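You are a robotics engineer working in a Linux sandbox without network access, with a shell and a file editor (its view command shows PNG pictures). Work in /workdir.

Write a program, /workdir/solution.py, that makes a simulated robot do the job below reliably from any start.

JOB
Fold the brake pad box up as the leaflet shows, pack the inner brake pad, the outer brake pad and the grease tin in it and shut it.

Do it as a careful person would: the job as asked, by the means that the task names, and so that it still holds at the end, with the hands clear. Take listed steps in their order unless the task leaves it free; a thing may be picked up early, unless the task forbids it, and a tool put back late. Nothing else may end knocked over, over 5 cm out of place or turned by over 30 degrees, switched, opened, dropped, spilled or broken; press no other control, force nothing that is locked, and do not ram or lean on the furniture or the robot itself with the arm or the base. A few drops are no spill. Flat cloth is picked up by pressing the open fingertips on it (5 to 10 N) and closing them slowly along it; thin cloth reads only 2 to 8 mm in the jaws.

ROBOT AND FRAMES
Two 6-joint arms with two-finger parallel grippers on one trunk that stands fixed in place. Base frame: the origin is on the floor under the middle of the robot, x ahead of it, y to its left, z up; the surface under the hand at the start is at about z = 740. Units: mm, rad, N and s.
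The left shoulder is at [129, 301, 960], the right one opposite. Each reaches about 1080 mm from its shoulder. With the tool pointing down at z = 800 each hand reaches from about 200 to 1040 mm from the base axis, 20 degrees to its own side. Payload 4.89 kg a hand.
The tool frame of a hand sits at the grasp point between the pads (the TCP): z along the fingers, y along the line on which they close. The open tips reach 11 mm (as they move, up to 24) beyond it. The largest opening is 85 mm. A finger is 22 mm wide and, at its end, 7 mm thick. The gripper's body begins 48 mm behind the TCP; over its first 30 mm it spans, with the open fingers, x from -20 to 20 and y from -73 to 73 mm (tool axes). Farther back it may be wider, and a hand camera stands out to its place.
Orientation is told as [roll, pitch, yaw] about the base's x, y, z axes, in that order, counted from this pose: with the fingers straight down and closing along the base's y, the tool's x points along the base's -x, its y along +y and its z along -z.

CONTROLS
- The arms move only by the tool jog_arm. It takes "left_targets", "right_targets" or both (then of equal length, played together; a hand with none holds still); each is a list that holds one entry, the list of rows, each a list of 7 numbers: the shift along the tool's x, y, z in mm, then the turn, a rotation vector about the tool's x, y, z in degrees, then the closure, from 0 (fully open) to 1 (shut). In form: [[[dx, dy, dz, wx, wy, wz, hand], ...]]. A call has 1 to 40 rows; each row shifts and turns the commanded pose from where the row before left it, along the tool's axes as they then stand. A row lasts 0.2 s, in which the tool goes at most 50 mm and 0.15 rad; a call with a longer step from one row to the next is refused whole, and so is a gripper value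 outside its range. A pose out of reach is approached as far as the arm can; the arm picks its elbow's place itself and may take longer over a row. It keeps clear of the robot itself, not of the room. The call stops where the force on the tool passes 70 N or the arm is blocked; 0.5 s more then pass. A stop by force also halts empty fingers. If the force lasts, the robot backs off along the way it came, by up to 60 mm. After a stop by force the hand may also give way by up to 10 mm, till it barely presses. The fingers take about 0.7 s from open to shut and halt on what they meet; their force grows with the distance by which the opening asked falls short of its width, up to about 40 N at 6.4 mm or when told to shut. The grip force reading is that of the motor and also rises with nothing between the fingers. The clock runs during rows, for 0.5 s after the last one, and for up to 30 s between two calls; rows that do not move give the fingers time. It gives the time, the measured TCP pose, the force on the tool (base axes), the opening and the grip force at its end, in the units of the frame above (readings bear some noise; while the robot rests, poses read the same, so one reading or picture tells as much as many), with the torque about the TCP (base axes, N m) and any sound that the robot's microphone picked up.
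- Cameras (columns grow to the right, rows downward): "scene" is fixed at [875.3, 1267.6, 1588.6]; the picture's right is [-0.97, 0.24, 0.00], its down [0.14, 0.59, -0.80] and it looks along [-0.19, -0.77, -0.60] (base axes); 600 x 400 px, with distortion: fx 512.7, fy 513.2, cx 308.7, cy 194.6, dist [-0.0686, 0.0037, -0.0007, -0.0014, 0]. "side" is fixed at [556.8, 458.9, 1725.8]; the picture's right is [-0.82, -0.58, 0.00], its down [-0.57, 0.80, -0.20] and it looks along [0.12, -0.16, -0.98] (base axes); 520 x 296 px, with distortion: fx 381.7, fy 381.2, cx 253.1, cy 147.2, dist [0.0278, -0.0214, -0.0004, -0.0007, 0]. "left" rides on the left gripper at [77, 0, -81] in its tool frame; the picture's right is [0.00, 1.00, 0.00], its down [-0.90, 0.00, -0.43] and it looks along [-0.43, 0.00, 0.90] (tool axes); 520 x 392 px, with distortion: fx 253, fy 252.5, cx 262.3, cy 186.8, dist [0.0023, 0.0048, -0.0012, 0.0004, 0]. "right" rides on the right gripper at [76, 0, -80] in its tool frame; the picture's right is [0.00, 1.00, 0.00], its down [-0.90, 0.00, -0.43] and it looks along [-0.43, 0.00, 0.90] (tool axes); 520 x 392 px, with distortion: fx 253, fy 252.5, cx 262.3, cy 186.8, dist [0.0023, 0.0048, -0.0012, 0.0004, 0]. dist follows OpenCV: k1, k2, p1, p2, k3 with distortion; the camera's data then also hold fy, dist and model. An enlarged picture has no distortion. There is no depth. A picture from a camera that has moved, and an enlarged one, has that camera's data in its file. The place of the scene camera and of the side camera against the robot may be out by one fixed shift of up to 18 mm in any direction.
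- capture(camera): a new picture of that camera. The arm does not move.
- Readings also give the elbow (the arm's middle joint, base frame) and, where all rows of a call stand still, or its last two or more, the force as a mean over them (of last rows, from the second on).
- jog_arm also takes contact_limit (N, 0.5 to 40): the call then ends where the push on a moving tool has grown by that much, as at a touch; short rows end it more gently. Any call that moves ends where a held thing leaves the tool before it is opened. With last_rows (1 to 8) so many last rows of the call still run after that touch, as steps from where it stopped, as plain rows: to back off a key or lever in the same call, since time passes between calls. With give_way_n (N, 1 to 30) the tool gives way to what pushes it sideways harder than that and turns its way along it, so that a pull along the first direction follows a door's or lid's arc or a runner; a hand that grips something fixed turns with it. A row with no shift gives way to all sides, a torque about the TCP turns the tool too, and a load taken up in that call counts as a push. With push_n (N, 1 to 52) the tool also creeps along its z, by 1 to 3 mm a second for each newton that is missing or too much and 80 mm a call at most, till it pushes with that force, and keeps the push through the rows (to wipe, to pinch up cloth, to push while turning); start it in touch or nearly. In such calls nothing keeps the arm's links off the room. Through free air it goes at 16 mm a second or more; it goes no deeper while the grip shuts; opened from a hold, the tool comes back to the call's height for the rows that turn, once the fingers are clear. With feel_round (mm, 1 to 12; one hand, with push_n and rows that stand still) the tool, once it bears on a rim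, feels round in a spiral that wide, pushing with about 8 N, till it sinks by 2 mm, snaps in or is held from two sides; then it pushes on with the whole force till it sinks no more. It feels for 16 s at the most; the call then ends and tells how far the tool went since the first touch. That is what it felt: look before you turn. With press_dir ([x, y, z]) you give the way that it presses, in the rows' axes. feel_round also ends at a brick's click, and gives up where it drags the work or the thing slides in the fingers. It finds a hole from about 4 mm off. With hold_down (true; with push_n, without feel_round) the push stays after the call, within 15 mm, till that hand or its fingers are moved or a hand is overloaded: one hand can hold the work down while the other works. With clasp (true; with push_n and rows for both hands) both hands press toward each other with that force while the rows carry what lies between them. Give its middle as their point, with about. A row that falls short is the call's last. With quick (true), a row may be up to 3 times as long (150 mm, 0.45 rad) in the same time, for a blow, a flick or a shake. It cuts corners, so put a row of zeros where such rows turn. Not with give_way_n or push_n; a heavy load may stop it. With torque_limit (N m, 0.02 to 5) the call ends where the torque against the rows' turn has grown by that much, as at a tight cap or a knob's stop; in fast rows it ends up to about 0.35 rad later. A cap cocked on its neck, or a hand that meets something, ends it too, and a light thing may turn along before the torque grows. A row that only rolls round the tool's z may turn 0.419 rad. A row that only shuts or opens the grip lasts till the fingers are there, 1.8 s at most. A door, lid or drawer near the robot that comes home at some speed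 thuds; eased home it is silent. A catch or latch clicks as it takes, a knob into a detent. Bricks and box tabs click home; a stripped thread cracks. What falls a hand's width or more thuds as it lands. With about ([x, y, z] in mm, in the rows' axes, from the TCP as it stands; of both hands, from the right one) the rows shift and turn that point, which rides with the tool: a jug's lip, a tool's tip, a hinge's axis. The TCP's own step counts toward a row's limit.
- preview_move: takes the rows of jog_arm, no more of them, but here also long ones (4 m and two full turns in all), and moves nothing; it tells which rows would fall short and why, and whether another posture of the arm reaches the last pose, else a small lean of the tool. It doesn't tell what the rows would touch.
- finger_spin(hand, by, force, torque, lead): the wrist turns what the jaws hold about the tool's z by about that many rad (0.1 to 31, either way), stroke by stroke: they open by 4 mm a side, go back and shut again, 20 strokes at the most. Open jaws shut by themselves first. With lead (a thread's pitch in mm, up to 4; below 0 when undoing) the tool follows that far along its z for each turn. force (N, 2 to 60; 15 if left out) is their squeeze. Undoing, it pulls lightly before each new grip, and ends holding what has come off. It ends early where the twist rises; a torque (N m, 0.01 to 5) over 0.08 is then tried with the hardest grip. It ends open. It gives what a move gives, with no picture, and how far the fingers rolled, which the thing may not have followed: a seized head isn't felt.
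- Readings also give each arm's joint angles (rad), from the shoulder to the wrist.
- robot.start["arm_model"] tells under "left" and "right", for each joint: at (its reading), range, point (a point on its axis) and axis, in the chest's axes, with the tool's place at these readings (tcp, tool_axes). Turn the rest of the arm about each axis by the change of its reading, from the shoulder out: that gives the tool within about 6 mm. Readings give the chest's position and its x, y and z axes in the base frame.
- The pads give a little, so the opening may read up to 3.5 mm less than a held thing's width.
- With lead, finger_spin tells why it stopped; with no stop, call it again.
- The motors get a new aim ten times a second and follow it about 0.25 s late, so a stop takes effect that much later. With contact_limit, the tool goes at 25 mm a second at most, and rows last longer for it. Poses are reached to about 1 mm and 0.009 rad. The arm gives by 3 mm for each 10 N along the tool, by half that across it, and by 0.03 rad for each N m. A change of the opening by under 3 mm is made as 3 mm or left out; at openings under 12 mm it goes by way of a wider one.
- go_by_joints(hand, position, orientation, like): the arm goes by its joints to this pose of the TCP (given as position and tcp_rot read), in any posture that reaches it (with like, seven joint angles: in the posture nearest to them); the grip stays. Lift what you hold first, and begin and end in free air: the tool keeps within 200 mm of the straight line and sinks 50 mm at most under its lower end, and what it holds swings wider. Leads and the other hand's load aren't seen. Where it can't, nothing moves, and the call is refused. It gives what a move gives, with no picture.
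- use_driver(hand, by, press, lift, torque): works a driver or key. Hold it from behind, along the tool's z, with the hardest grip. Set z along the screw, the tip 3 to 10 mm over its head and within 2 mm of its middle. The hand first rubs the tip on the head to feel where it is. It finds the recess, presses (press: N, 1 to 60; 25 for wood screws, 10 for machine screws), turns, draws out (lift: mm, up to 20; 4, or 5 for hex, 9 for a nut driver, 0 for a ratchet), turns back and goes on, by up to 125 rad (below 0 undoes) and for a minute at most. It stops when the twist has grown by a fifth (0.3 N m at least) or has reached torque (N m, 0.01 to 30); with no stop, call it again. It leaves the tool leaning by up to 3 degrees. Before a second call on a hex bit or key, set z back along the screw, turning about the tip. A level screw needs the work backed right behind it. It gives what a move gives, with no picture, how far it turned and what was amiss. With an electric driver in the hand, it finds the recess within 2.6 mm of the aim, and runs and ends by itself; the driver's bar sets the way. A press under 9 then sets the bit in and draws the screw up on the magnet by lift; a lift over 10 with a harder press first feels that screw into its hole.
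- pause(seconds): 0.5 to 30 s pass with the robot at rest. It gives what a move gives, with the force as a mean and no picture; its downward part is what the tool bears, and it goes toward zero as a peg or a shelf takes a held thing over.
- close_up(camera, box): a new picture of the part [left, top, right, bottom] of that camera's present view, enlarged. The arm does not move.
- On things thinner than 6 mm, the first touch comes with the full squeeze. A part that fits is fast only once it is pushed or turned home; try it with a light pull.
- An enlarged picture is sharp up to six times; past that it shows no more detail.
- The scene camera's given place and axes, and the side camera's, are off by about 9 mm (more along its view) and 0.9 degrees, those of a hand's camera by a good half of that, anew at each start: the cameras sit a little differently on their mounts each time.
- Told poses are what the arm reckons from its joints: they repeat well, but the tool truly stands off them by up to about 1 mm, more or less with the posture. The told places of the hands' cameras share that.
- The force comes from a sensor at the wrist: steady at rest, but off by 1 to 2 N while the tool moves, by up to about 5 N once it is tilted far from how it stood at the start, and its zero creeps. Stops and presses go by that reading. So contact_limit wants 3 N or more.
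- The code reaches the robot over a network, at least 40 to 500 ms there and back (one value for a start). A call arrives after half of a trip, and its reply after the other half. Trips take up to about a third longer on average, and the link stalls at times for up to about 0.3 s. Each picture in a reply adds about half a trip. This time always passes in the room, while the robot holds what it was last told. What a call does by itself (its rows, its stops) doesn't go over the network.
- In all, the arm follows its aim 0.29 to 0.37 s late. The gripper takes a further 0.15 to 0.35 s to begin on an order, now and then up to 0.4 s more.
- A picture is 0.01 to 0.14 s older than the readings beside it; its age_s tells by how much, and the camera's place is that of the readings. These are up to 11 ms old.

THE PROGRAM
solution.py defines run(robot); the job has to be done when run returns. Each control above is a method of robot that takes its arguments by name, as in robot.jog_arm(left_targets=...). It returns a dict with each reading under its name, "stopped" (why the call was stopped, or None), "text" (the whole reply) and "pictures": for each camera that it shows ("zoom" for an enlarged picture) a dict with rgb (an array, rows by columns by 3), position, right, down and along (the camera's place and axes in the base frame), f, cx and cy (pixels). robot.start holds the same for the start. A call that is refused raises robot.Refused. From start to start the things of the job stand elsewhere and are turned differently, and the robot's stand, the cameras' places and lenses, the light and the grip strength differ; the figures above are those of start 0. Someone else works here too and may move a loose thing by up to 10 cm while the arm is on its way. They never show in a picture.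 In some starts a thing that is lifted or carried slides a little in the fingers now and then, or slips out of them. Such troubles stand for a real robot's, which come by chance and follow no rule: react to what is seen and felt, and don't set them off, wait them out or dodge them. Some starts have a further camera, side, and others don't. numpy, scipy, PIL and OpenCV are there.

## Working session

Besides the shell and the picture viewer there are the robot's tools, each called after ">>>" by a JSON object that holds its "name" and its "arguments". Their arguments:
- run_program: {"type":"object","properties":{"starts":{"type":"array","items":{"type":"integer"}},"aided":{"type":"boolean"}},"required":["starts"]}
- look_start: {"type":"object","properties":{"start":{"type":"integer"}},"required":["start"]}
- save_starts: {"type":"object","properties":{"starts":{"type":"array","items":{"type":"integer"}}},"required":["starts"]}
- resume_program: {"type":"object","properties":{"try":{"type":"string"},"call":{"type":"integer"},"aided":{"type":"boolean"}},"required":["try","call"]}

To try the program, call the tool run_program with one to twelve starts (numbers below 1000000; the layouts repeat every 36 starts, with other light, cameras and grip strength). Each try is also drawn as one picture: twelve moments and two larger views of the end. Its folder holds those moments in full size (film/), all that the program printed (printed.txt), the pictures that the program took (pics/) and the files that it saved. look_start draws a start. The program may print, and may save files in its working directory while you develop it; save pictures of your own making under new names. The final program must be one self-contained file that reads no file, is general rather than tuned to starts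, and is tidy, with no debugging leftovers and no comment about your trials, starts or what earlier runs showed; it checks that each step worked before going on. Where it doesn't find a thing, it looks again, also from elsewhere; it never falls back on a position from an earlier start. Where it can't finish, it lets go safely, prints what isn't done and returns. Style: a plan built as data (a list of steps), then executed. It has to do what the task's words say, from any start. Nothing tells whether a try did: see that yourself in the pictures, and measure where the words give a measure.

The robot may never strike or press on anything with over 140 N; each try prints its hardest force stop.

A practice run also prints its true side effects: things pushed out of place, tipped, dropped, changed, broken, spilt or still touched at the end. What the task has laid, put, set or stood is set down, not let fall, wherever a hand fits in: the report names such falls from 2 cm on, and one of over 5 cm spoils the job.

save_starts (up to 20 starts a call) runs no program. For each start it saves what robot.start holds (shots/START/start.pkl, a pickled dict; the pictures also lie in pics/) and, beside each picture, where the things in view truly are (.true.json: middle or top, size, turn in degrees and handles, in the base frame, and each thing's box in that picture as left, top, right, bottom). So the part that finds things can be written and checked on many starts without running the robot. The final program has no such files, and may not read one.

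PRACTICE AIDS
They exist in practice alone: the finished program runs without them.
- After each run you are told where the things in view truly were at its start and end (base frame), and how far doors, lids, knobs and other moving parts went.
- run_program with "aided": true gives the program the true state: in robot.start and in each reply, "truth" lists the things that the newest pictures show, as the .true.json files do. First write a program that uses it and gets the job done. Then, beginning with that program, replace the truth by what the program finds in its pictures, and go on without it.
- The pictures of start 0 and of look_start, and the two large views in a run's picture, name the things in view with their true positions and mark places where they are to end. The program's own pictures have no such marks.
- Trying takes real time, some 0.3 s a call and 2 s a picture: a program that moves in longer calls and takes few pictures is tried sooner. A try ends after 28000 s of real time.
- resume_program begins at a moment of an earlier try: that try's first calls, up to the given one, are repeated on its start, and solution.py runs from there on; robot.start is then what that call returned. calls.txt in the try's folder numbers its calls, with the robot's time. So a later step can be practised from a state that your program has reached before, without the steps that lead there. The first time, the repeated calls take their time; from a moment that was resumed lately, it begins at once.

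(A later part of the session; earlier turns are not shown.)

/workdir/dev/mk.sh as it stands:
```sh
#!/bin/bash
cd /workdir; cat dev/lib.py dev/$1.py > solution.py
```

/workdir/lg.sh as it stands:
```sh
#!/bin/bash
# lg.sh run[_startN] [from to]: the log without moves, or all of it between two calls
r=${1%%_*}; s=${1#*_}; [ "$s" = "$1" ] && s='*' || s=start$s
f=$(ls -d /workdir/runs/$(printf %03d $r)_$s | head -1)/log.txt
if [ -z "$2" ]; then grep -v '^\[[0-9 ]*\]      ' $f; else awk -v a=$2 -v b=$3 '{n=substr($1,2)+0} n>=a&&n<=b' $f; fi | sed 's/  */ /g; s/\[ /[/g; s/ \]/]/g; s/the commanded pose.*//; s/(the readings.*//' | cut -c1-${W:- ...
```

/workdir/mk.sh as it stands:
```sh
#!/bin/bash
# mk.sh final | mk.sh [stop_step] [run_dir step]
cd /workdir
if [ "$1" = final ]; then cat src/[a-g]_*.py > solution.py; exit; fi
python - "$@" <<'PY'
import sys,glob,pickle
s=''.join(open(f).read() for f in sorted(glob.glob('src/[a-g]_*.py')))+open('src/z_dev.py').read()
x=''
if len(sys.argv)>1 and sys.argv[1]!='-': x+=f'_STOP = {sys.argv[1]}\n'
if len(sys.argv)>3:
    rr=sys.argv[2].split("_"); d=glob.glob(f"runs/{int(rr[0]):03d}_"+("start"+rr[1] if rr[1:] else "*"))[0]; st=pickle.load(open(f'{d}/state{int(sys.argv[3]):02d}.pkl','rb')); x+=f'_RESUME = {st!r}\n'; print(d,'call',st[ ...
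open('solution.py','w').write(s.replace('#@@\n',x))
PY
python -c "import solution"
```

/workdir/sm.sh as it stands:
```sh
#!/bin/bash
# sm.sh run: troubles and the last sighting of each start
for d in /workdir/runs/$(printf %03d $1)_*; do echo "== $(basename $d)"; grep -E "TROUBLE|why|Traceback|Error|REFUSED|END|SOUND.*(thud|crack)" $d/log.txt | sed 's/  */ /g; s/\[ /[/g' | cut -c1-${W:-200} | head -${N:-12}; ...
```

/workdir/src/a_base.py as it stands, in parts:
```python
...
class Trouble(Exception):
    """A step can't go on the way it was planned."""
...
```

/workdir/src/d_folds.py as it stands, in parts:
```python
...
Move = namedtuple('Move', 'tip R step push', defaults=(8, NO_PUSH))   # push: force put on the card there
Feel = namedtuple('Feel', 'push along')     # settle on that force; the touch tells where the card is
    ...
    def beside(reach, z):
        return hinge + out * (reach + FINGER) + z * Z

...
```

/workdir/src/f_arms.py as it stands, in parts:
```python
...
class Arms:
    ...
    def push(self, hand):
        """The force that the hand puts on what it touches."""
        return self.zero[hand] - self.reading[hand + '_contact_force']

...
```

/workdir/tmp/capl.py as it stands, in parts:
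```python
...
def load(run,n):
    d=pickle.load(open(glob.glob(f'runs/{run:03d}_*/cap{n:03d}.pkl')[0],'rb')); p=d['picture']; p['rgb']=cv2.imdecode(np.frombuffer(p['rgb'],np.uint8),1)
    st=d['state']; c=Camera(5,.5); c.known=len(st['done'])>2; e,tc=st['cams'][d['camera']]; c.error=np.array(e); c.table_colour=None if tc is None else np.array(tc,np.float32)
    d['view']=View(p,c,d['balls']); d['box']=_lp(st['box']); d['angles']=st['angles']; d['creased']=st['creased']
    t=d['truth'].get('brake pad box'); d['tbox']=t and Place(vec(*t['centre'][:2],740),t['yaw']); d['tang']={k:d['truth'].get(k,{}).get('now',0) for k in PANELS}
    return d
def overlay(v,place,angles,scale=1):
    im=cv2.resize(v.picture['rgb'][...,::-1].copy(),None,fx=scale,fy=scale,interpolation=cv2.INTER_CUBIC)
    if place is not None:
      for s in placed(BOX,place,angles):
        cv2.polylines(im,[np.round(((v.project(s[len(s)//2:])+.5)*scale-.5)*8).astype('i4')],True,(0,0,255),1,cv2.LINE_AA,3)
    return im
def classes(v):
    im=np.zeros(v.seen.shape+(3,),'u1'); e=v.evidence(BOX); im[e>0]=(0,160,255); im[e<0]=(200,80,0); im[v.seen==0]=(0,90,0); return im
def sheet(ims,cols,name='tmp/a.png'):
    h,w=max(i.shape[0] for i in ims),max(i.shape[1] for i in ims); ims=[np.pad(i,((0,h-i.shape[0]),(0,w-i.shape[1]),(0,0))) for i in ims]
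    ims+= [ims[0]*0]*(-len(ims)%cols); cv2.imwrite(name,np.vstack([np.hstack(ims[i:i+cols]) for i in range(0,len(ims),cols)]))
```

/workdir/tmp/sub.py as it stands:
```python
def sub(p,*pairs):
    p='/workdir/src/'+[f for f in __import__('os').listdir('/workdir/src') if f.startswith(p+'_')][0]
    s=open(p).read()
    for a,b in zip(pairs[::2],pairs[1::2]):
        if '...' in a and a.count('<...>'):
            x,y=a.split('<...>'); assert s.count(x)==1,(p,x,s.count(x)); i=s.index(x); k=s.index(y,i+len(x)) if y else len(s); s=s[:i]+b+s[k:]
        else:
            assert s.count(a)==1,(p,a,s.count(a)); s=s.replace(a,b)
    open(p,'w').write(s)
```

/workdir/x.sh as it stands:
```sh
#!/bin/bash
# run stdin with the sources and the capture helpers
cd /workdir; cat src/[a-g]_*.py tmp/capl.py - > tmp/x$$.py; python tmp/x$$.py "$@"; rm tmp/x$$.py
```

>>> {"name": "run_program", "arguments": {"starts": [0,1,2,3], "aided": true}}

```text
start 0: the program ran to its end; ended at 1254 s after 409 calls; force stops 0; side effects: none; picture: runs/061_start0/film.png
truly, at the start (base frame, mm): brake pad box middle [580.0, 357.0, 741.0], turned 125.0 degrees; inner brake pad middle [867.0, 470.0, 749.0], turned -142.0 degrees; brake pad box inside top [579.0, 356.0, 743.0], turned 125.0 degrees; outer brake pad middle [796.0, 250.0, 749.0], turned 107.0 degrees; grease tin middle [669.0, 193.0, 749.0], turned 86.0 degrees; brake pad box right side middle [515.0, 449.0, 741.0], turned to 0.0 degrees (shut 90.0, open 0.0); brake pad box right front ear middle [595.0, 505.0, 741.0], turned to -0.0 degrees (shut 90.0, open 0.0); brake pad box right back ear middle [438.0, 395.0, 741.0], turned to 0.0 degrees (shut 90.0, open 0.0); brake pad box front wall middle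 [659.0, 412.0, 741.0], turned to -0.0 degrees (shut 90.0, open 0.0); brake pad box wall top middle [679.0, 426.0, 741.0], turned to -0.0 degrees (shut 90.0, open 0.0); brake pad box inner wall middle [699.0, 440.0, 741.0], turned to 0.0 degrees (shut 90.0, open 0.0); brake pad box left lid wing middle [485.0, 164.0, 741.0], turned to 0.0 degrees (shut 90.0, open 0.0); brake pad box back wall middle [502.0, 302.0, 741.0], turned to -0.0 degrees (shut 90.0, open 0.0); brake pad box left back ear middle [567.0, 210.0, 741.0], turned to 0.0 degrees (shut 90.0, open 0.0); brake pad box right lid wing middle [366.0, 333.0, 741.0], turned to 0.0 degrees (shut 90.0, open 0.0); brake pad box lid middle [428.0, 250.0, 741.0], turned to 0.0 degrees (shut 90.0, open 0.0)
truly, at the end (base frame, mm): brake pad box middle [607.0, 226.0, 741.0], turned 104.0 degrees; inner brake pad middle [867.0, 470.0, 749.0], turned -142.0 degrees; brake pad box inside top [605.0, 226.0, 743.0], turned 104.0 degrees; outer brake pad middle [862.0, 328.0, 749.0], turned 62.0 degrees; grease tin middle [714.0, -93.0, 749.0], turned 132.0 degrees; brake pad box right lid wing middle [398.0, 280.0, 742.0], turned to 0.1 degrees (shut 90.0, open 0.0); brake pad box right back ear middle [521.0, 274.0, 763.0], turned to 87.0 degrees (shut 90.0, open 0.0); brake pad box right side middle [584.0, 315.0, 763.0], turned to 89.7 degrees (shut 90.0, open 0.0)
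truly, parts that move: brake pad box right side turns from 90 (shut) to 0 (open) degrees: 0 at the start, 0 to 160.9 on the way, 89.7 at the end; brake pad box right front ear turns from 90 (shut) to 0 (open) degrees: -0 at the start, -78.9 to 153.1 on the way, 86.3 at the end; brake pad box right back ear turns from 90 (shut) to 0 (open) degrees: 0 at the start, -78.9 to 155.4 on the way, 87 at the end; brake pad box front wall turns from 90 (shut) to 0 (open) degrees: -0 at the start, -0 to 57.1 on the way, 41 at the end; brake pad box wall top turns from 90 (shut) to 0 (open) degrees: -0 at the start, -0.2 to 9.4 on the way, 0.1 at the end; brake pad box inner wall turns from 90 (shut) to 0 (open) degrees: 0 at the start, 0 to 66.6 on the way, 65.2 at the end; brake pad box left lid wing turns from 90 (shut) to 0 (open) degrees: 0 at the start, 0 to 0.3 on the way, 0.1 at the end; brake pad box back wall turns from 90 (shut) to 0 (open) degrees: -0 at the start, -0 to 0.3 on the way, 0.1 at the end
fold up the left side: the fold doesn't go home
fold up the front wall and roll it over the ears: the fold doesn't go home
fold up the front wall and roll it over the ears: the fold doesn't go home
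fold up the front wall and roll it over the ears: the fold doesn't go home
fold up the front wall and roll it over the ears: the fold doesn't go home
fold up the front wall and roll it over the ears: the fold doesn't go home
Not done: fold up the front wall and roll it over the ears; fold the lid's left wing; fold the lid's right wing; fold the lid's flap; crease the lid; raise the back wall; pack the inner brake pad; pack the outer brake pad; pack the grease tin; shut the lid and tuck in its flap

start 1: the program ran to its end; ended at 1067 s after 418 calls; force stops 0; side effects: none; picture: runs/061_start1/film.png
truly, at the start (base frame, mm): brake pad box middle [713.0, 437.0, 741.0], turned 129.0 degrees; inner brake pad middle [930.0, 314.0, 749.0], turned -122.0 degrees; brake pad box inside top [712.0, 436.0, 743.0], turned 129.0 degrees; outer brake pad middle [779.0, 231.0, 749.0], turned 35.0 degrees; grease tin middle [715.0, 106.0, 749.0], turned 31.0 degrees; brake pad box right lid wing middle [501.0, 399.0, 741.0], turned to 0.0 degrees (shut 90.0, open 0.0); brake pad box right back ear middle [568.0, 465.0, 741.0], turned to 0.0 degrees (shut 90.0, open 0.0); brake pad box lid middle [568.0, 320.0, 741.0], turned to 0.0 degrees (shut 90.0, open 0.0); brake pad box back wall middle [639.0, 377.0, 741.0], turned to -0.0 degrees (shut 90.0, open 0.0); brake pad box lid flap middle [501.0, 266.0, 741.0], turned to 0.0 degrees (shut 90.0, open 0.0); brake pad box right side middle [643.0, 525.0, 741.0], turned to 0.0 degrees (shut 90.0, open 0.0); brake pad box left lid wing middle [630.0, 238.0, 741.0], turned to 0.0 degrees (shut 90.0, open 0.0); brake pad box left back ear middle [710.0, 289.0, 741.0], turned to 0.0 degrees (shut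 90.0, open 0.0); brake pad box right front ear middle [719.0, 586.0, 741.0], turned to -0.0 degrees (shut 90.0, open 0.0); brake pad box left side middle [784.0, 348.0, 741.0], turned to 0.0 degrees (shut 90.0, open 0.0); brake pad box front wall middle [788.0, 497.0, 741.0], turned to -0.0 degrees (shut 90.0, open 0.0)
truly, at the end (base frame, mm): brake pad box middle [596.0, 199.0, 741.0], turned 124.0 degrees; inner brake pad middle [930.0, 314.0, 749.0], turned -122.0 degrees; brake pad box inside top [595.0, 198.0, 743.0], turned 124.0 degrees; outer brake pad middle [541.0, -86.0, 749.0], turned 35.0 degrees; grease tin middle [821.0, 299.0, 749.0], turned 31.0 degrees; brake pad box right side middle [545.0, 276.0, 763.0], turned to 89.5 degrees (shut 90.0, open 0.0); brake pad box right back ear middle [498.0, 215.0, 763.0], turned to 85.4 degrees (shut 90.0, open 0.0); brake pad box right front ear middle [620.0, 294.0, 763.0], turned to 86.2 degrees (shut 90.0, open 0.0)
truly, parts that move: brake pad box right lid wing turns from 90 (shut) to 0 (open) degrees: 0 at the start, 0 to 0.1 on the way, 0 at the end; brake pad box right back ear turns from 90 (shut) to 0 (open) degrees: 0 at the start, -78.3 to 154.7 on the way, 85.4 at the end; brake pad box lid turns from 90 (shut) to 0 (open) degrees: 0 at the start, -0.2 to 0 on the way, -0.2 at the end; brake pad box back wall turns from 90 (shut) to 0 (open) degrees: -0 at the start, -0 to 0.3 on the way, 0.2 at the end; brake pad box lid flap turns from 90 (shut) to 0 (open) degrees: 0 at the start, 0 to 0 on the way, -0 at the end; brake pad box right side turns from 90 (shut) to 0 (open) degrees: 0 at the start, 0 to 160.6 on the way, 89.5 at the end; brake pad box left lid wing turns from 90 (shut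) to 0 (open) degrees: 0 at the start, 0 to 0.2 on the way, 0.1 at the end; brake pad box left back ear turns from 90 (shut) to 0 (open) degrees: 0 at the start, -78.9 to 156.9 on the way, 86.6 at the end
fold up the left side: the fold doesn't go home
fold up the right side: the fold doesn't go home
fold up the front wall and roll it over the ears: the fold doesn't go home
fold up the front wall and roll it over the ears: the fold doesn't go home
fold up the front wall and roll it over the ears: the fold doesn't go home
fold up the front wall and roll it over the ears: the fold doesn't go home
fold up the front wall and roll it over the ears: the fold doesn't go home
Not done: fold up the front wall and roll it over the ears; fold the lid's left wing; fold the lid's right wing; fold the lid's flap; crease the lid; raise the back wall; pack the inner brake pad; pack the outer brake pad; pack the grease tin; shut the lid and tuck in its flap

start 2: the program ran to its end; ended at 1812 s after 682 calls; force stops 0; side effects: none; picture: runs/061_start2/film.png
truly, at the start (base frame, mm): brake pad box middle [721.0, 379.0, 741.0], turned 106.0 degrees; inner brake pad middle [1062.0, 389.0, 749.0], turned -43.0 degrees; brake pad box inside top [720.0, 378.0, 743.0], turned 106.0 degrees; outer brake pad middle [833.0, 136.0, 749.0], turned 174.0 degrees; grease tin middle [697.0, 88.0, 749.0], turned -129.0 degrees; brake pad box right lid wing middle [511.0, 425.0, 741.0], turned to 0.0 degrees (shut 90.0, open 0.0); brake pad box right back ear middle [598.0, 461.0, 741.0], turned to 0.0 degrees (shut 90.0, open 0.0); brake pad box lid middle [542.0, 327.0, 741.0], turned to -0.0 degrees (shut 90.0, open 0.0); brake pad box back wall middle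 [629.0, 352.0, 741.0], turned to -0.0 degrees (shut 90.0, open 0.0); brake pad box right side middle [690.0, 488.0, 741.0], turned to 0.0 degrees (shut 90.0, open 0.0); brake pad box lid flap middle [460.0, 303.0, 741.0], turned to 0.0 degrees (shut 90.0, open 0.0); brake pad box left lid wing middle [569.0, 227.0, 741.0], turned to 0.0 degrees (shut 90.0, open 0.0); brake pad box left back ear middle [662.0, 244.0, 741.0], turned to 0.0 degrees (shut 90.0, open 0.0); brake pad box right front ear middle [784.0, 515.0, 741.0], turned to -0.0 degrees (shut 90.0, open 0.0); brake pad box left side middle [753.0, 270.0, 741.0], turned to 0.0 degrees (shut 90.0, open 0.0); brake pad box front wall middle [813.0, 406.0, 741.0], turned to -0.0 degrees (shut 90.0, open 0.0)
truly, at the end (base frame, mm): brake pad box middle [675.0, 161.0, 741.0], turned 98.0 degrees; inner brake pad middle [1062.0, 389.0, 749.0], turned -43.0 degrees; brake pad box inside top [673.0, 161.0, 743.0], turned 98.0 degrees; outer brake pad middle [684.0, -86.0, 749.0], turned 174.0 degrees; grease tin middle [683.0, -180.0, 749.0], turned -129.0 degrees; brake pad box right lid wing middle [476.0, 221.0, 758.0], turned to 91.1 degrees (shut 90.0, open 0.0)
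truly, parts that move: brake pad box right lid wing turns from 90 (shut) to 0 (open) degrees: 0 at the start, 0 to 172 on the way, 91.1 at the end; brake pad box right back ear turns from 90 (shut) to 0 (open) degrees: 0 at the start, -78.9 to 157 on the way, 87.1 at the end; brake pad box lid turns from 90 (shut) to 0 (open) degrees: -0 at the start, -0.4 to 0.3 on the way, -0.2 at the end; brake pad box back wall turns from 90 (shut) to 0 (open) degrees: -0 at the start, -0.3 to 0.6 on the way, 0.2 at the end; brake pad box right side turns from 90 (shut) to 0 (open) degrees: 0 at the start, 0 to 161 on the way, 91.4 at the end; brake pad box lid flap turns from 90 (shut) to 0 (open) degrees: 0 at the start, -0.1 to 12.1 on the way, 1.3 at the end; brake pad box left lid wing turns from 90 (shut) to 0 (open) degrees: 0 at the start, 0 to 172 on the way, 83.4 at the end; brake pad box left back ear turns from 90 (shut) to 0 (open) degrees: 0 at the start, -78.9 to 159.6 on the way, 88.5 at the end
fold up the left side: the fold doesn't go home
fold up the right side: the fold doesn't go home
fold up the front wall and roll it over the ears: the fold doesn't go home
fold the lid's left wing: the fold doesn't go home
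fold the lid's left wing: the fold doesn't go home
fold the lid's right wing: the fold doesn't go home
fold the lid's right wing: the fold doesn't go home
fold the lid's right wing: the fold doesn't go home
fold the lid's flap: the flap stands at 39 degrees
fold the lid's flap: the flap stands at 37 degrees
crease the lid: the finger doesn't meet the card where it should
crease the lid: the finger doesn't meet the card where it should
crease the lid: the finger doesn't meet the card where it should
crease the lid: the finger doesn't meet the card where it should
crease the lid: the finger doesn't meet the card where it should
Not done: crease the lid; raise the back wall; pack the inner brake pad; pack the outer brake pad; pack the grease tin; shut the lid and tuck in its flap

start 3: the program ran to its end; ended at 971 s after 347 calls; force stops 0; side effects: none; picture: runs/061_start3/film.png
truly, at the start (base frame, mm): brake pad box middle [717.0, 27.0, 741.0], turned -20.0 degrees; inner brake pad middle [1055.0, 321.0, 749.0], turned 82.0 degrees; brake pad box inside top [718.0, 29.0, 743.0], turned -20.0 degrees; outer brake pad middle [957.0, 83.0, 749.0], turned -155.0 degrees; grease tin middle [804.0, -213.0, 749.0], turned 82.0 degrees; brake pad box left lid wing middle [685.0, 240.0, 741.0], turned to 0.0 degrees (shut 90.0, open 0.0); brake pad box left back ear middle [644.0, 156.0, 741.0], turned to 0.0 degrees (shut 90.0, open 0.0); brake pad box lid middle [781.0, 202.0, 741.0], turned to 0.0 degrees (shut 90.0, open 0.0); brake pad box lid flap middle [811.0, 283.0, 741.0], turned to 0.0 degrees (shut 90.0, open 0.0); brake pad box back wall middle [750.0, 117.0, 741.0], turned to -0.0 degrees (shut 90.0, open 0.0); brake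 pad box inner wall middle [667.0, -109.0, 741.0], turned to 0.0 degrees (shut 90.0, open 0.0); brake pad box left side middle [611.0, 66.0, 741.0], turned to 0.0 degrees (shut 90.0, open 0.0); brake pad box wall top middle [675.0, -86.0, 741.0], turned to -0.0 degrees (shut 90.0, open 0.0); brake pad box right front ear middle [789.0, -104.0, 741.0], turned to -0.0 degrees (shut 90.0, open 0.0); brake pad box front wall middle [684.0, -63.0, 741.0], turned to -0.0 degrees (shut 90.0, open 0.0); brake pad box right lid wing middle [879.0, 169.0, 741.0], turned to 0.0 degrees (shut 90.0, open 0.0)
truly, at the end (base frame, mm): brake pad box middle [700.0, -5.0, 741.0], turned -23.0 degrees; inner brake pad middle [1055.0, 321.0, 749.0], turned 82.0 degrees; brake pad box inside top [701.0, -3.0, 743.0], turned -23.0 degrees; outer brake pad middle [957.0, 83.0, 749.0], turned -155.0 degrees; grease tin middle [804.0, -213.0, 749.0], turned 82.0 degrees
truly, parts that move: brake pad box left lid wing turns from 90 (shut) to 0 (open) degrees: 0 at the start, 0 to 0 on the way, -0 at the end; brake pad box left back ear turns from 90 (shut) to 0 (open) degrees: 0 at the start, -78.6 to 155.5 on the way, 86 at the end; brake pad box lid turns from 90 (shut) to 0 (open) degrees: 0 at the start, -0.2 to 0 on the way, -0.2 at the end; brake pad box lid flap turns from 90 (shut) to 0 (open) degrees: 0 at the start, 0 to 0 on the way, -0 at the end; brake pad box back wall turns from 90 (shut) to 0 (open) degrees: -0 at the start, -0 to 0.3 on the way, 0.1 at the end; brake pad box inner wall turns from 90 (shut) to 0 (open) degrees: 0 at the start, 0 to 75.5 on the way, 42.1 at the end; brake pad box left side turns from 90 (shut) to 0 (open) degrees: 0 at the start, 0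 to 160.7 on the way, 91.5 at the end; brake pad box wall top turns from 90 (shut) to 0 (open) degrees: -0 at the start, -0 to 98.9 on the way, 54.7 at the end
fold up the right side: the fold doesn't go home
fold up the front wall and roll it over the ears: the fold doesn't go home
fold up the front wall and roll it over the ears: the fold doesn't go home
fold up the front wall and roll it over the ears: the fold doesn't go home
fold up the front wall and roll it over the ears: the fold doesn't go home
fold up the front wall and roll it over the ears: the fold doesn't go home
Not done: fold up the front wall and roll it over the ears; fold the lid's left wing; fold the lid's right wing; fold the lid's flap; crease the lid; raise the back wall; pack the inner brake pad; pack the outer brake pad; pack the grease tin; shut the lid and tuck in its flap
```

```bash
cd /workdir; ./sm.sh 61
```

```text
== 061_start0
[137 374] TROUBLE the fold doesn't go home ['run', 'carry_out', 'carry_out', '<lambda>', 'crease', 'perform']
[277 831] TROUBLE the fold doesn't go home ['run', 'carry_out', 'carry_out', '<lambda>', 'crease', 'perform']
[309 940] TROUBLE the fold doesn't go home ['run', 'carry_out', 'carry_out', '<lambda>', 'crease', 'perform']
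[340 1037] TROUBLE the fold doesn't go home ['run', 'carry_out', 'carry_out', '<lambda>', 'crease', 'perform']
[371 1135] TROUBLE the fold doesn't go home ['run', 'carry_out', 'carry_out', '<lambda>', 'crease', 'perform']
[403 1235] TROUBLE the fold doesn't go home ['run', 'carry_out', 'carry_out', '<lambda>', 'crease', 'perform']
[409 1254] END cpu 51
[408 1250] see share 0.99 moved 1.5 box [606.4 225.7] 103.8 err [-0.2 0.7] -0.2 | fw=36/41? wt=15/0? iw=56/65 ls=94/91 lfe=88/88 lbe=89/89 rs=94/90 rfe=88/86? rbe=89/87
== 061_start1
[114 254] TROUBLE the fold doesn't go home ['run', 'carry_out', 'carry_out', '<lambda>', 'crease', 'perform']
[171 398] TROUBLE the fold doesn't go home ['run', 'carry_out', 'carry_out', '<lambda>', 'crease', 'perform']
[290 720] TROUBLE the fold doesn't go home ['run', 'carry_out', 'carry_out', '<lambda>', 'crease', 'perform']
[321 804] TROUBLE the fold doesn't go home ['run', 'carry_out', 'carry_out', '<lambda>', 'crease', 'perform']
[351 885] TROUBLE the fold doesn't go home ['run', 'carry_out', 'carry_out', '<lambda>', 'crease', 'perform']
[381 966] TROUBLE the fold doesn't go home ['run', 'carry_out', 'carry_out', '<lambda>', 'crease', 'perform']
[412 1049] TROUBLE the fold doesn't go home ['run', 'carry_out', 'carry_out', '<lambda>', 'crease', 'perform']
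[418 1067] END cpu 28
[417 1063] see share 0.97 moved 0.9 box [595.2 198.2] 123.5 err [-0.2 1.1] -0.5 | fw=34/41 wt=33/0 iw=40/65 ls=94/91 lfe=88/88 lbe=87/87 rs=95/90 rfe=89/86 rbe=90/85
== 061_start2
[98 246] TROUBLE the fold doesn't go home ['run', 'carry_out', 'carry_out', '<lambda>', 'crease', 'perform']
[153 414] TROUBLE the fold doesn't go home ['run', 'carry_out', 'carry_out', '<lambda>', 'crease', 'perform']
[270 784] TROUBLE the fold doesn't go home ['run', 'carry_out', 'carry_out', '<lambda>', 'crease', 'perform']
[334 971] TROUBLE the fold doesn't go home ['run', 'carry_out', 'carry_out', '<lambda>', 'crease', 'perform']
[365 1047] TROUBLE the fold doesn't go home ['run', 'carry_out', 'carry_out', '<lambda>', 'crease', 'perform']
[415 1180] TROUBLE the fold doesn't go home ['run', 'carry_out', 'carry_out', '<lambda>', 'crease', 'perform']
[447 1264] TROUBLE the fold doesn't go home ['run', 'carry_out', 'carry_out', '<lambda>', 'crease', 'perform']
[475 1341] TROUBLE the fold doesn't go home ['run', 'carry_out', 'carry_out', '<lambda>', 'crease', 'perform']
[581 1603] TROUBLE the finger doesn't meet the card where it should ['carry_out', '<lambda>', 'crease', 'perform', 'lift_edge', 'perform']
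[604 1650] TROUBLE the finger doesn't meet the card where it should ['carry_out', '<lambda>', 'crease', 'perform', 'lift_edge', 'perform']
[629 1700] TROUBLE the finger doesn't meet the card where it should ['carry_out', '<lambda>', 'crease', 'perform', 'lift_edge', 'perform']
[653 1748] TROUBLE the finger doesn't meet the card where it should ['carry_out', '<lambda>', 'crease', 'perform', 'lift_edge', 'perform']
[681 1807] see share 0.95 moved 1.5 box [676.8 160.5] 98.2 err [-0.8 -1.7] 0.2 | fw=89/89 wt=90/91 iw=90/88 lid=-1/-0? flap=64/1? ls=92/90 lfe=93/90 lbe=93/88 lw=84/83 rs=93/91 rfe=87/90 rbe=87/87 rw=94/91?
== 061_start3
[95 251] TROUBLE the fold doesn't go home ['run', 'carry_out', 'carry_out', '<lambda>', 'crease', 'perform']
[219 608] TROUBLE the fold doesn't go home ['run', 'carry_out', 'carry_out', '<lambda>', 'crease', 'perform']
[250 699] TROUBLE the fold doesn't go home ['run', 'carry_out', 'carry_out', '<lambda>', 'crease', 'perform']
[281 790] TROUBLE the fold doesn't go home ['run', 'carry_out', 'carry_out', '<lambda>', 'crease', 'perform']
[311 871] TROUBLE the fold doesn't go home ['run', 'carry_out', 'carry_out', '<lambda>', 'crease', 'perform']
[341 955] TROUBLE the fold doesn't go home ['run', 'carry_out', 'carry_out', '<lambda>', 'crease', 'perform']
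[347 971] END cpu 20
[346 967] see share 0.95 moved 3.5 box [700.1 -5.6] 336.5 err [ 0.4 -0.5] -0.5 | fw=12/17 wt=84/55 iw=18/42 ls=96/92 lfe=91/88 lbe=88/86 rs=95/89 rfe=88/86 rbe=89/86
```

```bash
cd /workdir; f() { W=130 ./lg.sh $@ | sed 's/ w 0//; s/other.*//' ; }; f 61_0 122 137; echo; f 61_0 258 277
```

```text
[122 322] left 2 tip [40.5 -24.4 4.5] aim [40. -24.2 -1.] push [-1.8 -3.5 -14.] 
[124 326] see share 1.00 moved 1.7 box [610.5 221.2] 102.9 err [-0.3 -2.5] -0.1 | 
[125 334] right 28 tip [-151.2 -1.1 57.5] aim [-151.5 0. 57.] push [-0.3 0.7 0.3] 
[126 335] right 3 tip [-151.8 0.7 56.7] aim [-151.5 0. 57.] push [-0.4 0.8 0.9] 
[127 338] right 6 tip [-151.4 0.6 11.4] aim [-151.5 0. 12.] push [-0. -0.1 -0.6] 
[128 340] left 4 tip [40.5 -23.2 3.9] aim [40. -16.4 -14.7] push [-4.6 4.3 -44.7] 
[129 341] left 1 tip [40.6 -23.3 3.9] aim [40. -18.4 -14.] push [-5. -0.6 -45.] 
[130 343] right 5 tip [-152.4 1. -0.1] aim [-151.7 0.8 -2.4] push [0.3 -0.8 -4.9] 
[131 346] right 9 tip [-144.6 1.4 0.9] aim [-134.4 2.4 -1.] push [24.3 -1.5 -5.1] 
[132 349] right 11 tip [-142.2 3.2 8.6] aim [-134.6 3.4 9.4] push [17.5 0.4 0.5] 
[133 355] right 19 tip [-152.9 -0.1 28.2] aim [-153.5 0. 28.9] push [-0.2 -0.7 0.] 
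[135 365] right 41 tip [-70.3 4.3 2.8] aim [-69.6 4.7 -0.3] push [3.9 -2.7 -10.4] 
[136 367] right 2 tip [-70.3 4.3 2.5] aim [-69.6 4.7 -8.1] push [6.1 -7.3 -23.8] 
[137 374] TROUBLE the fold doesn't go home ['run', 'carry_out', 'carry_out', '<lambda>', 'crease', 'perform']

[258 767] left 1 tip [0.1 -174.5 1.1] aim [-0.5 -169.1 -2.9] push [0.5 18.2 -2.1] 
[259 768] left 1 tip [0.1 -174.4 1.1] aim [-0.6 -169.2 -3.8] push [-1.4 15.2 -4.7] 
[260 769] left 1 tip [0.1 -174.4 1.1] aim [-0.1 -168.6 -3.8] push [0.1 17.5 -4.3] 
[261 772] left 11 tip [0.2 -172.6 15.] aim [0.5 -168.3 12.2] push [1.3 13.6 -1.1] 
[262 779] left 22 tip [-0.5 -183.8 37.] aim [0.7 -184.6 36.7] push [0.2 0. -0.2] 
[265 799] left 85 tip [-1.8 -31.6 5.] aim [-0. -31.4 4.] push [0.5 -0.1 -0.1] 
[266 801] right 3 tip [-14.3 29.2 6.5] aim [-15.2 37.3 -22.7] push [1.4 11.5 -50.4] 
[267 802] right 1 tip [-14.3 29.2 6.4] aim [-15.8 36.1 -20.9] push [-1. 8.7 -47.3] 
[268 811] left 39 tip [0.7 -63.2 5.6] aim [2.4 -62.7 5.3] push [0.8 0.5 1.] 
[270 815] left 6 tip [-2.3 -47.7 9.3] aim [0. -47.4 9.] push [-0.4 0.9 1.2] 
[271 817] right 4 tip [-14.2 29.6 6.6] aim [-14.8 30.2 -8.1] push [1.6 -3.5 -27.3] 
[272 818] right 1 tip [-14.1 29.6 6.6] aim [-15.4 32. -10.6] push [0.9 -0.8 -29.7] 
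[273 823] left 20 tip [-1.1 -64.4 33.9] aim [1.1 -65.2 33.4] push [0.7 0.5 -0.3] 
[274 825] left 3 tip [-1.1 -64.8 23.4] aim [1.1 -65.2 22.5] push [0.2 0.7 -0.4] 
[275 826] left 3 tip [-0.8 -64.8 12.6] aim [1.1 -65.2 11.7] push [0. -0.3 -0.3] 
[276 828] left 3 tip [-1.1 -64.7 2.6] aim [1.1 -65.2 0.9] push [-0.5 1.2 -3.1] 
[277 831] TROUBLE the fold doesn't go home ['run', 'carry_out', 'carry_out', '<lambda>', 'crease', 'perform']
```

```bash
cd /workdir/tmp; cat > e.py <<'EOF'
from sub import sub
sub('d', """Move(beside(length - 1, .8), R, 4),
""", """Move(beside(length, .8), R, 4), Move(beside(length, 0), R, 2, -8 * Z),
             Feel(-6 * Z, Z),""" + "\n")
sub('d', """             Feel(-6 * Z, Z),
             Move(beside(length, 0), R, 2, squeeze)""", """             Feel(-8 * Z, Z), Move(beside(length, 0), R, 2, squeeze)""")
EOF
python e.py; cd ..; cat tmp/capl.py; ./lg.sh 61_2 | grep see | tail -14 | sed 's/fw=.*iw=[0-9/?]*//; s/ls=.*//'
```

```text
import pickle,sys,glob,time
np.set_printoptions(suppress=True,precision=1,linewidth=200)
def _lp(p): return None if p is None else Place(np.array(p[0]), p[1])
def load(run,n):
    d=pickle.load(open(glob.glob(f'runs/{run:03d}_*/cap{n:03d}.pkl')[0],'rb')); p=d['picture']; p['rgb']=cv2.imdecode(np.frombuffer(p['rgb'],np.uint8),1)
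    st=d['state']; c=Camera(5,.5); c.known=len(st['done'])>2; e,tc=st['cams'][d['camera']]; c.error=np.array(e); c.table_colour=None if tc is None else np.array(tc,np.float32)
    d['view']=View(p,c,d['balls']); d['box']=_lp(st['box']); d['angles']=st['angles']; d['creased']=st['creased']
    t=d['truth'].get('brake pad box'); d['tbox']=t and Place(vec(*t['centre'][:2],740),t['yaw']); d['tang']={k:d['truth'].get(k,{}).get('now',0) for k in PANELS}
    return d
def overlay(v,place,angles,scale=1):
    im=cv2.resize(v.picture['rgb'][...,::-1].copy(),None,fx=scale,fy=scale,interpolation=cv2.INTER_CUBIC)
    if place is not None:
      for s in placed(BOX,place,angles):
        cv2.polylines(im,[np.round(((v.project(s[len(s)//2:])+.5)*scale-.5)*8).astype('i4')],True,(0,0,255),1,cv2.LINE_AA,3)
    return im
def classes(v):
    im=np.zeros(v.seen.shape+(3,),'u1'); e=v.evidence(BOX); im[e>0]=(0,160,255); im[e<0]=(200,80,0); im[v.seen==0]=(0,90,0); return im
def sheet(ims,cols,name='tmp/a.png'):
    h,w=max(i.shape[0] for i in ims),max(i.shape[1] for i in ims); ims=[np.pad(i,((0,h-i.shape[0]),(0,w-i.shape[1]),(0,0))) for i in ims]
    ims+= [ims[0]*0]*(-len(ims)%cols); cv2.imwrite(name,np.vstack([np.hstack(ims[i:i+cols]) for i in range(0,len(ims),cols)]))
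[537 1505] see share 1.00 moved 0.3 box [661.6 163.7] 99.6 err [-0.4 -0.6] -0.4 |  flap=39/2 
[546 1529] see share 0.98 moved 9.7 box [669.4 161.9] 98.7 err [-1.3 -1.2] -0.3 |  flap=37/2 
[553 1543] see share 1.00 moved 0.2 box [669.6 161.8] 98.7 err [-1.4 -1.4] -0.3 |  flap=37/2 
[562 1566] see share 0.94 moved 8.3 box [676.8 160.4] 98.2 err [-1. -2.7] 0.2 |  flap=64/3? 
[570 1582] see share 0.99 moved 1.4 box [675.5 160.4] 98.2 err [-0.7 -0.4] 0.2 |  flap=64/3? 
[586 1615] see share 0.96 moved 1.0 box [676.4 160.4] 98.3 err [-0.8 -1.3] 0.3 |  lid=-1/-0? flap=64/1? 
[593 1629] see share 0.99 moved 1.1 box [675.7 161.] 98.2 err [-0.1 -0.7] 0.2 |  lid=-1/-0 flap=64/1? 
[609 1662] see share 0.95 moved 1.1 box [676.4 160.3] 98.3 err [-0.9 -1.3] 0.3 |  lid=-1/-0? flap=64/1? 
[617 1677] see share 0.99 moved 1.4 box [675.4 161.] 98.2 err [-0. -0.4] 0.2 |  lid=-1/-0 flap=64/1? 
[634 1712] see share 0.96 moved 1.4 box [676.4 160.2] 98.2 err [-1. -1.2] 0.2 |  lid=-1/-0? flap=64/1? 
[642 1727] see share 0.99 moved 1.1 box [675.6 160.7] 98.1 err [-0.4 -0.6] 0.1 |  lid=-1/-0 flap=64/1? 
[658 1760] see share 0.95 moved 0.7 box [676.3 160.7] 98.1 err [-0.5 -1.3] 0.1 |  lid=-1/-0? flap=64/1? 
[665 1774] see share 0.99 moved 0.8 box [675.6 161.] 98.1 err [-0.1 -0.6] 0.1 |  lid=-1/-0 flap=64/1? 
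[681 1807] see share 0.95 moved 1.5 box [676.8 160.5] 98.2 err [-0.8 -1.7] 0.2 |  lid=-1/-0? flap=64/1? 
```

```bash
cd /workdir; sed -i "s|glob.glob(f'runs/{run:03d}_\*/cap{n:03d}.pkl')|glob.glob(f'runs/{int(str(run).split(\"_\")[0]):03d}_{\"start\"+run.split(\"_\")[1] if \"_\" in str(run) else \"*\"}/cap{n:03d}.pkl')|" tmp/capl.py; sed -i 's|^    d=pickle.load(open(glob.glob(f.*pkl.)\[0\]|    rr=str(run).split("_"); d=pickle.load(open(glob.glob("runs/%03d_%s/cap%03d.pkl"%(int(rr[0]),"start"+rr[1] if rr[1:] else "*",n))[0]|' tmp/capl.py; ./lg.sh 61_2 | grep -A40 "===== 10" | grep -E "see|====" | head -5 | sed 's/fw=.*iw=[0-9/?]*//; s/ls=.*//'; ./x.sh <<'EOF'
ims=[]
for n in (537,546,562,570):
    d=load('61_2',n); v=d['view']; ims+=[overlay(v,d['tbox'],d['tang']),classes(v)]
sheet(ims[::2]+ims[1::2],4); im=cv2.imread('tmp/a.png'); cv2.imwrite('tmp/a.png',cv2.resize(im,None,fx=.75,fy=.75,interpolation=cv2.INTER_AREA))
EOF
```

```text
[506 1434] ===== 10 fold the lid's flap
[513 1448] see share 1.00 moved 0.8 box [657.7 164.9] 100.5 err [-1.4 -1.5] -0.5 |  
[530 1491] see share 0.98 moved 5.8 box [661.4 163.6] 99.6 err [-0.5 -0.3] -0.4 |  flap=39/2 
[537 1505] see share 1.00 moved 0.3 box [661.6 163.7] 99.6 err [-0.4 -0.6] -0.4 |  flap=39/2 
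[546 1529] see share 0.98 moved 9.7 box [669.4 161.9] 98.7 err [-1.3 -1.2] -0.3 |  flap=37/2 
```

View /workdir/tmp/a.png

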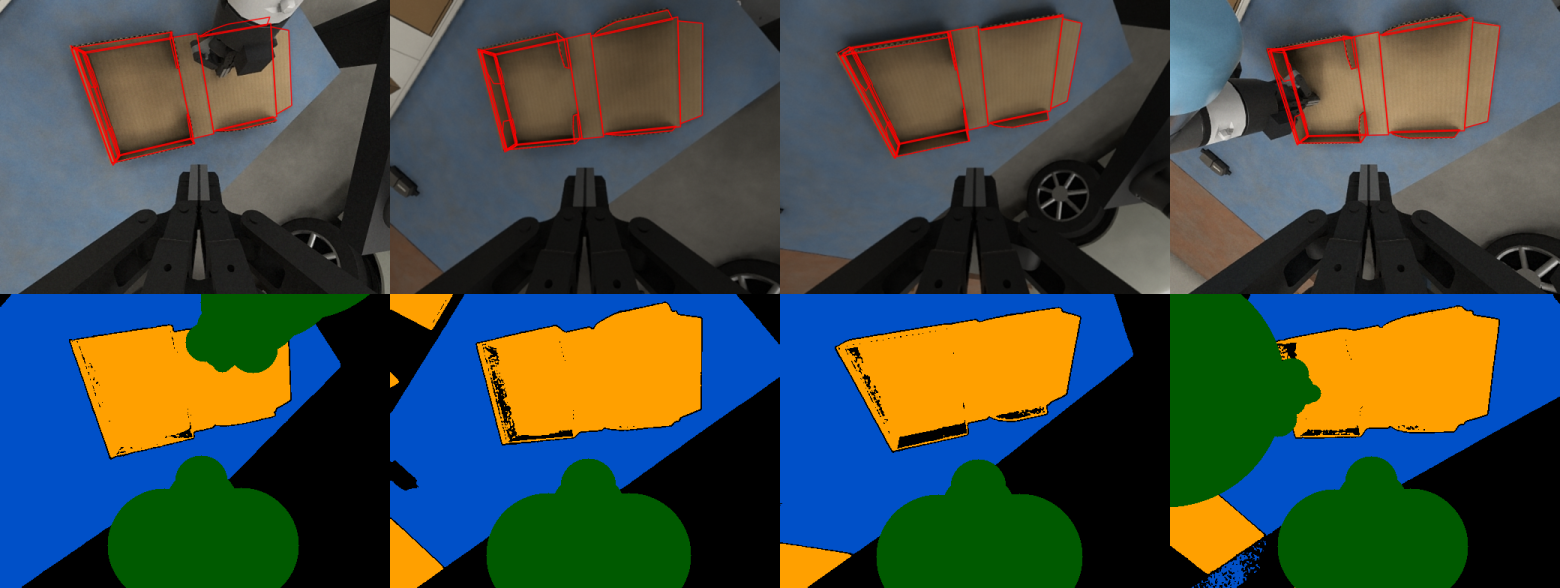

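```bash
cd /workdir/tmp; cat > e.py <<'EOF'
from sub import sub
sub('d', "Brace = namedtuple", "Meet = namedtuple('Meet', 'push')           # check that the card bears at least that force\nBrace = namedtuple",
"R, 115, 26) + [Move(", "R, 115, 26) + [Meet(-2 * Y), Move(")
sub('g', """            elif kind is Press:
""", """            elif kind is Meet:
                if arms.push(hand) @ box.axes @ action.push < action.push @ action.push:
                    raise Trouble('the card has slipped from the finger')
            elif kind is Press:
""")
EOF
python e.py; cd ..; ./mk.sh
```

```text
(no output)
```

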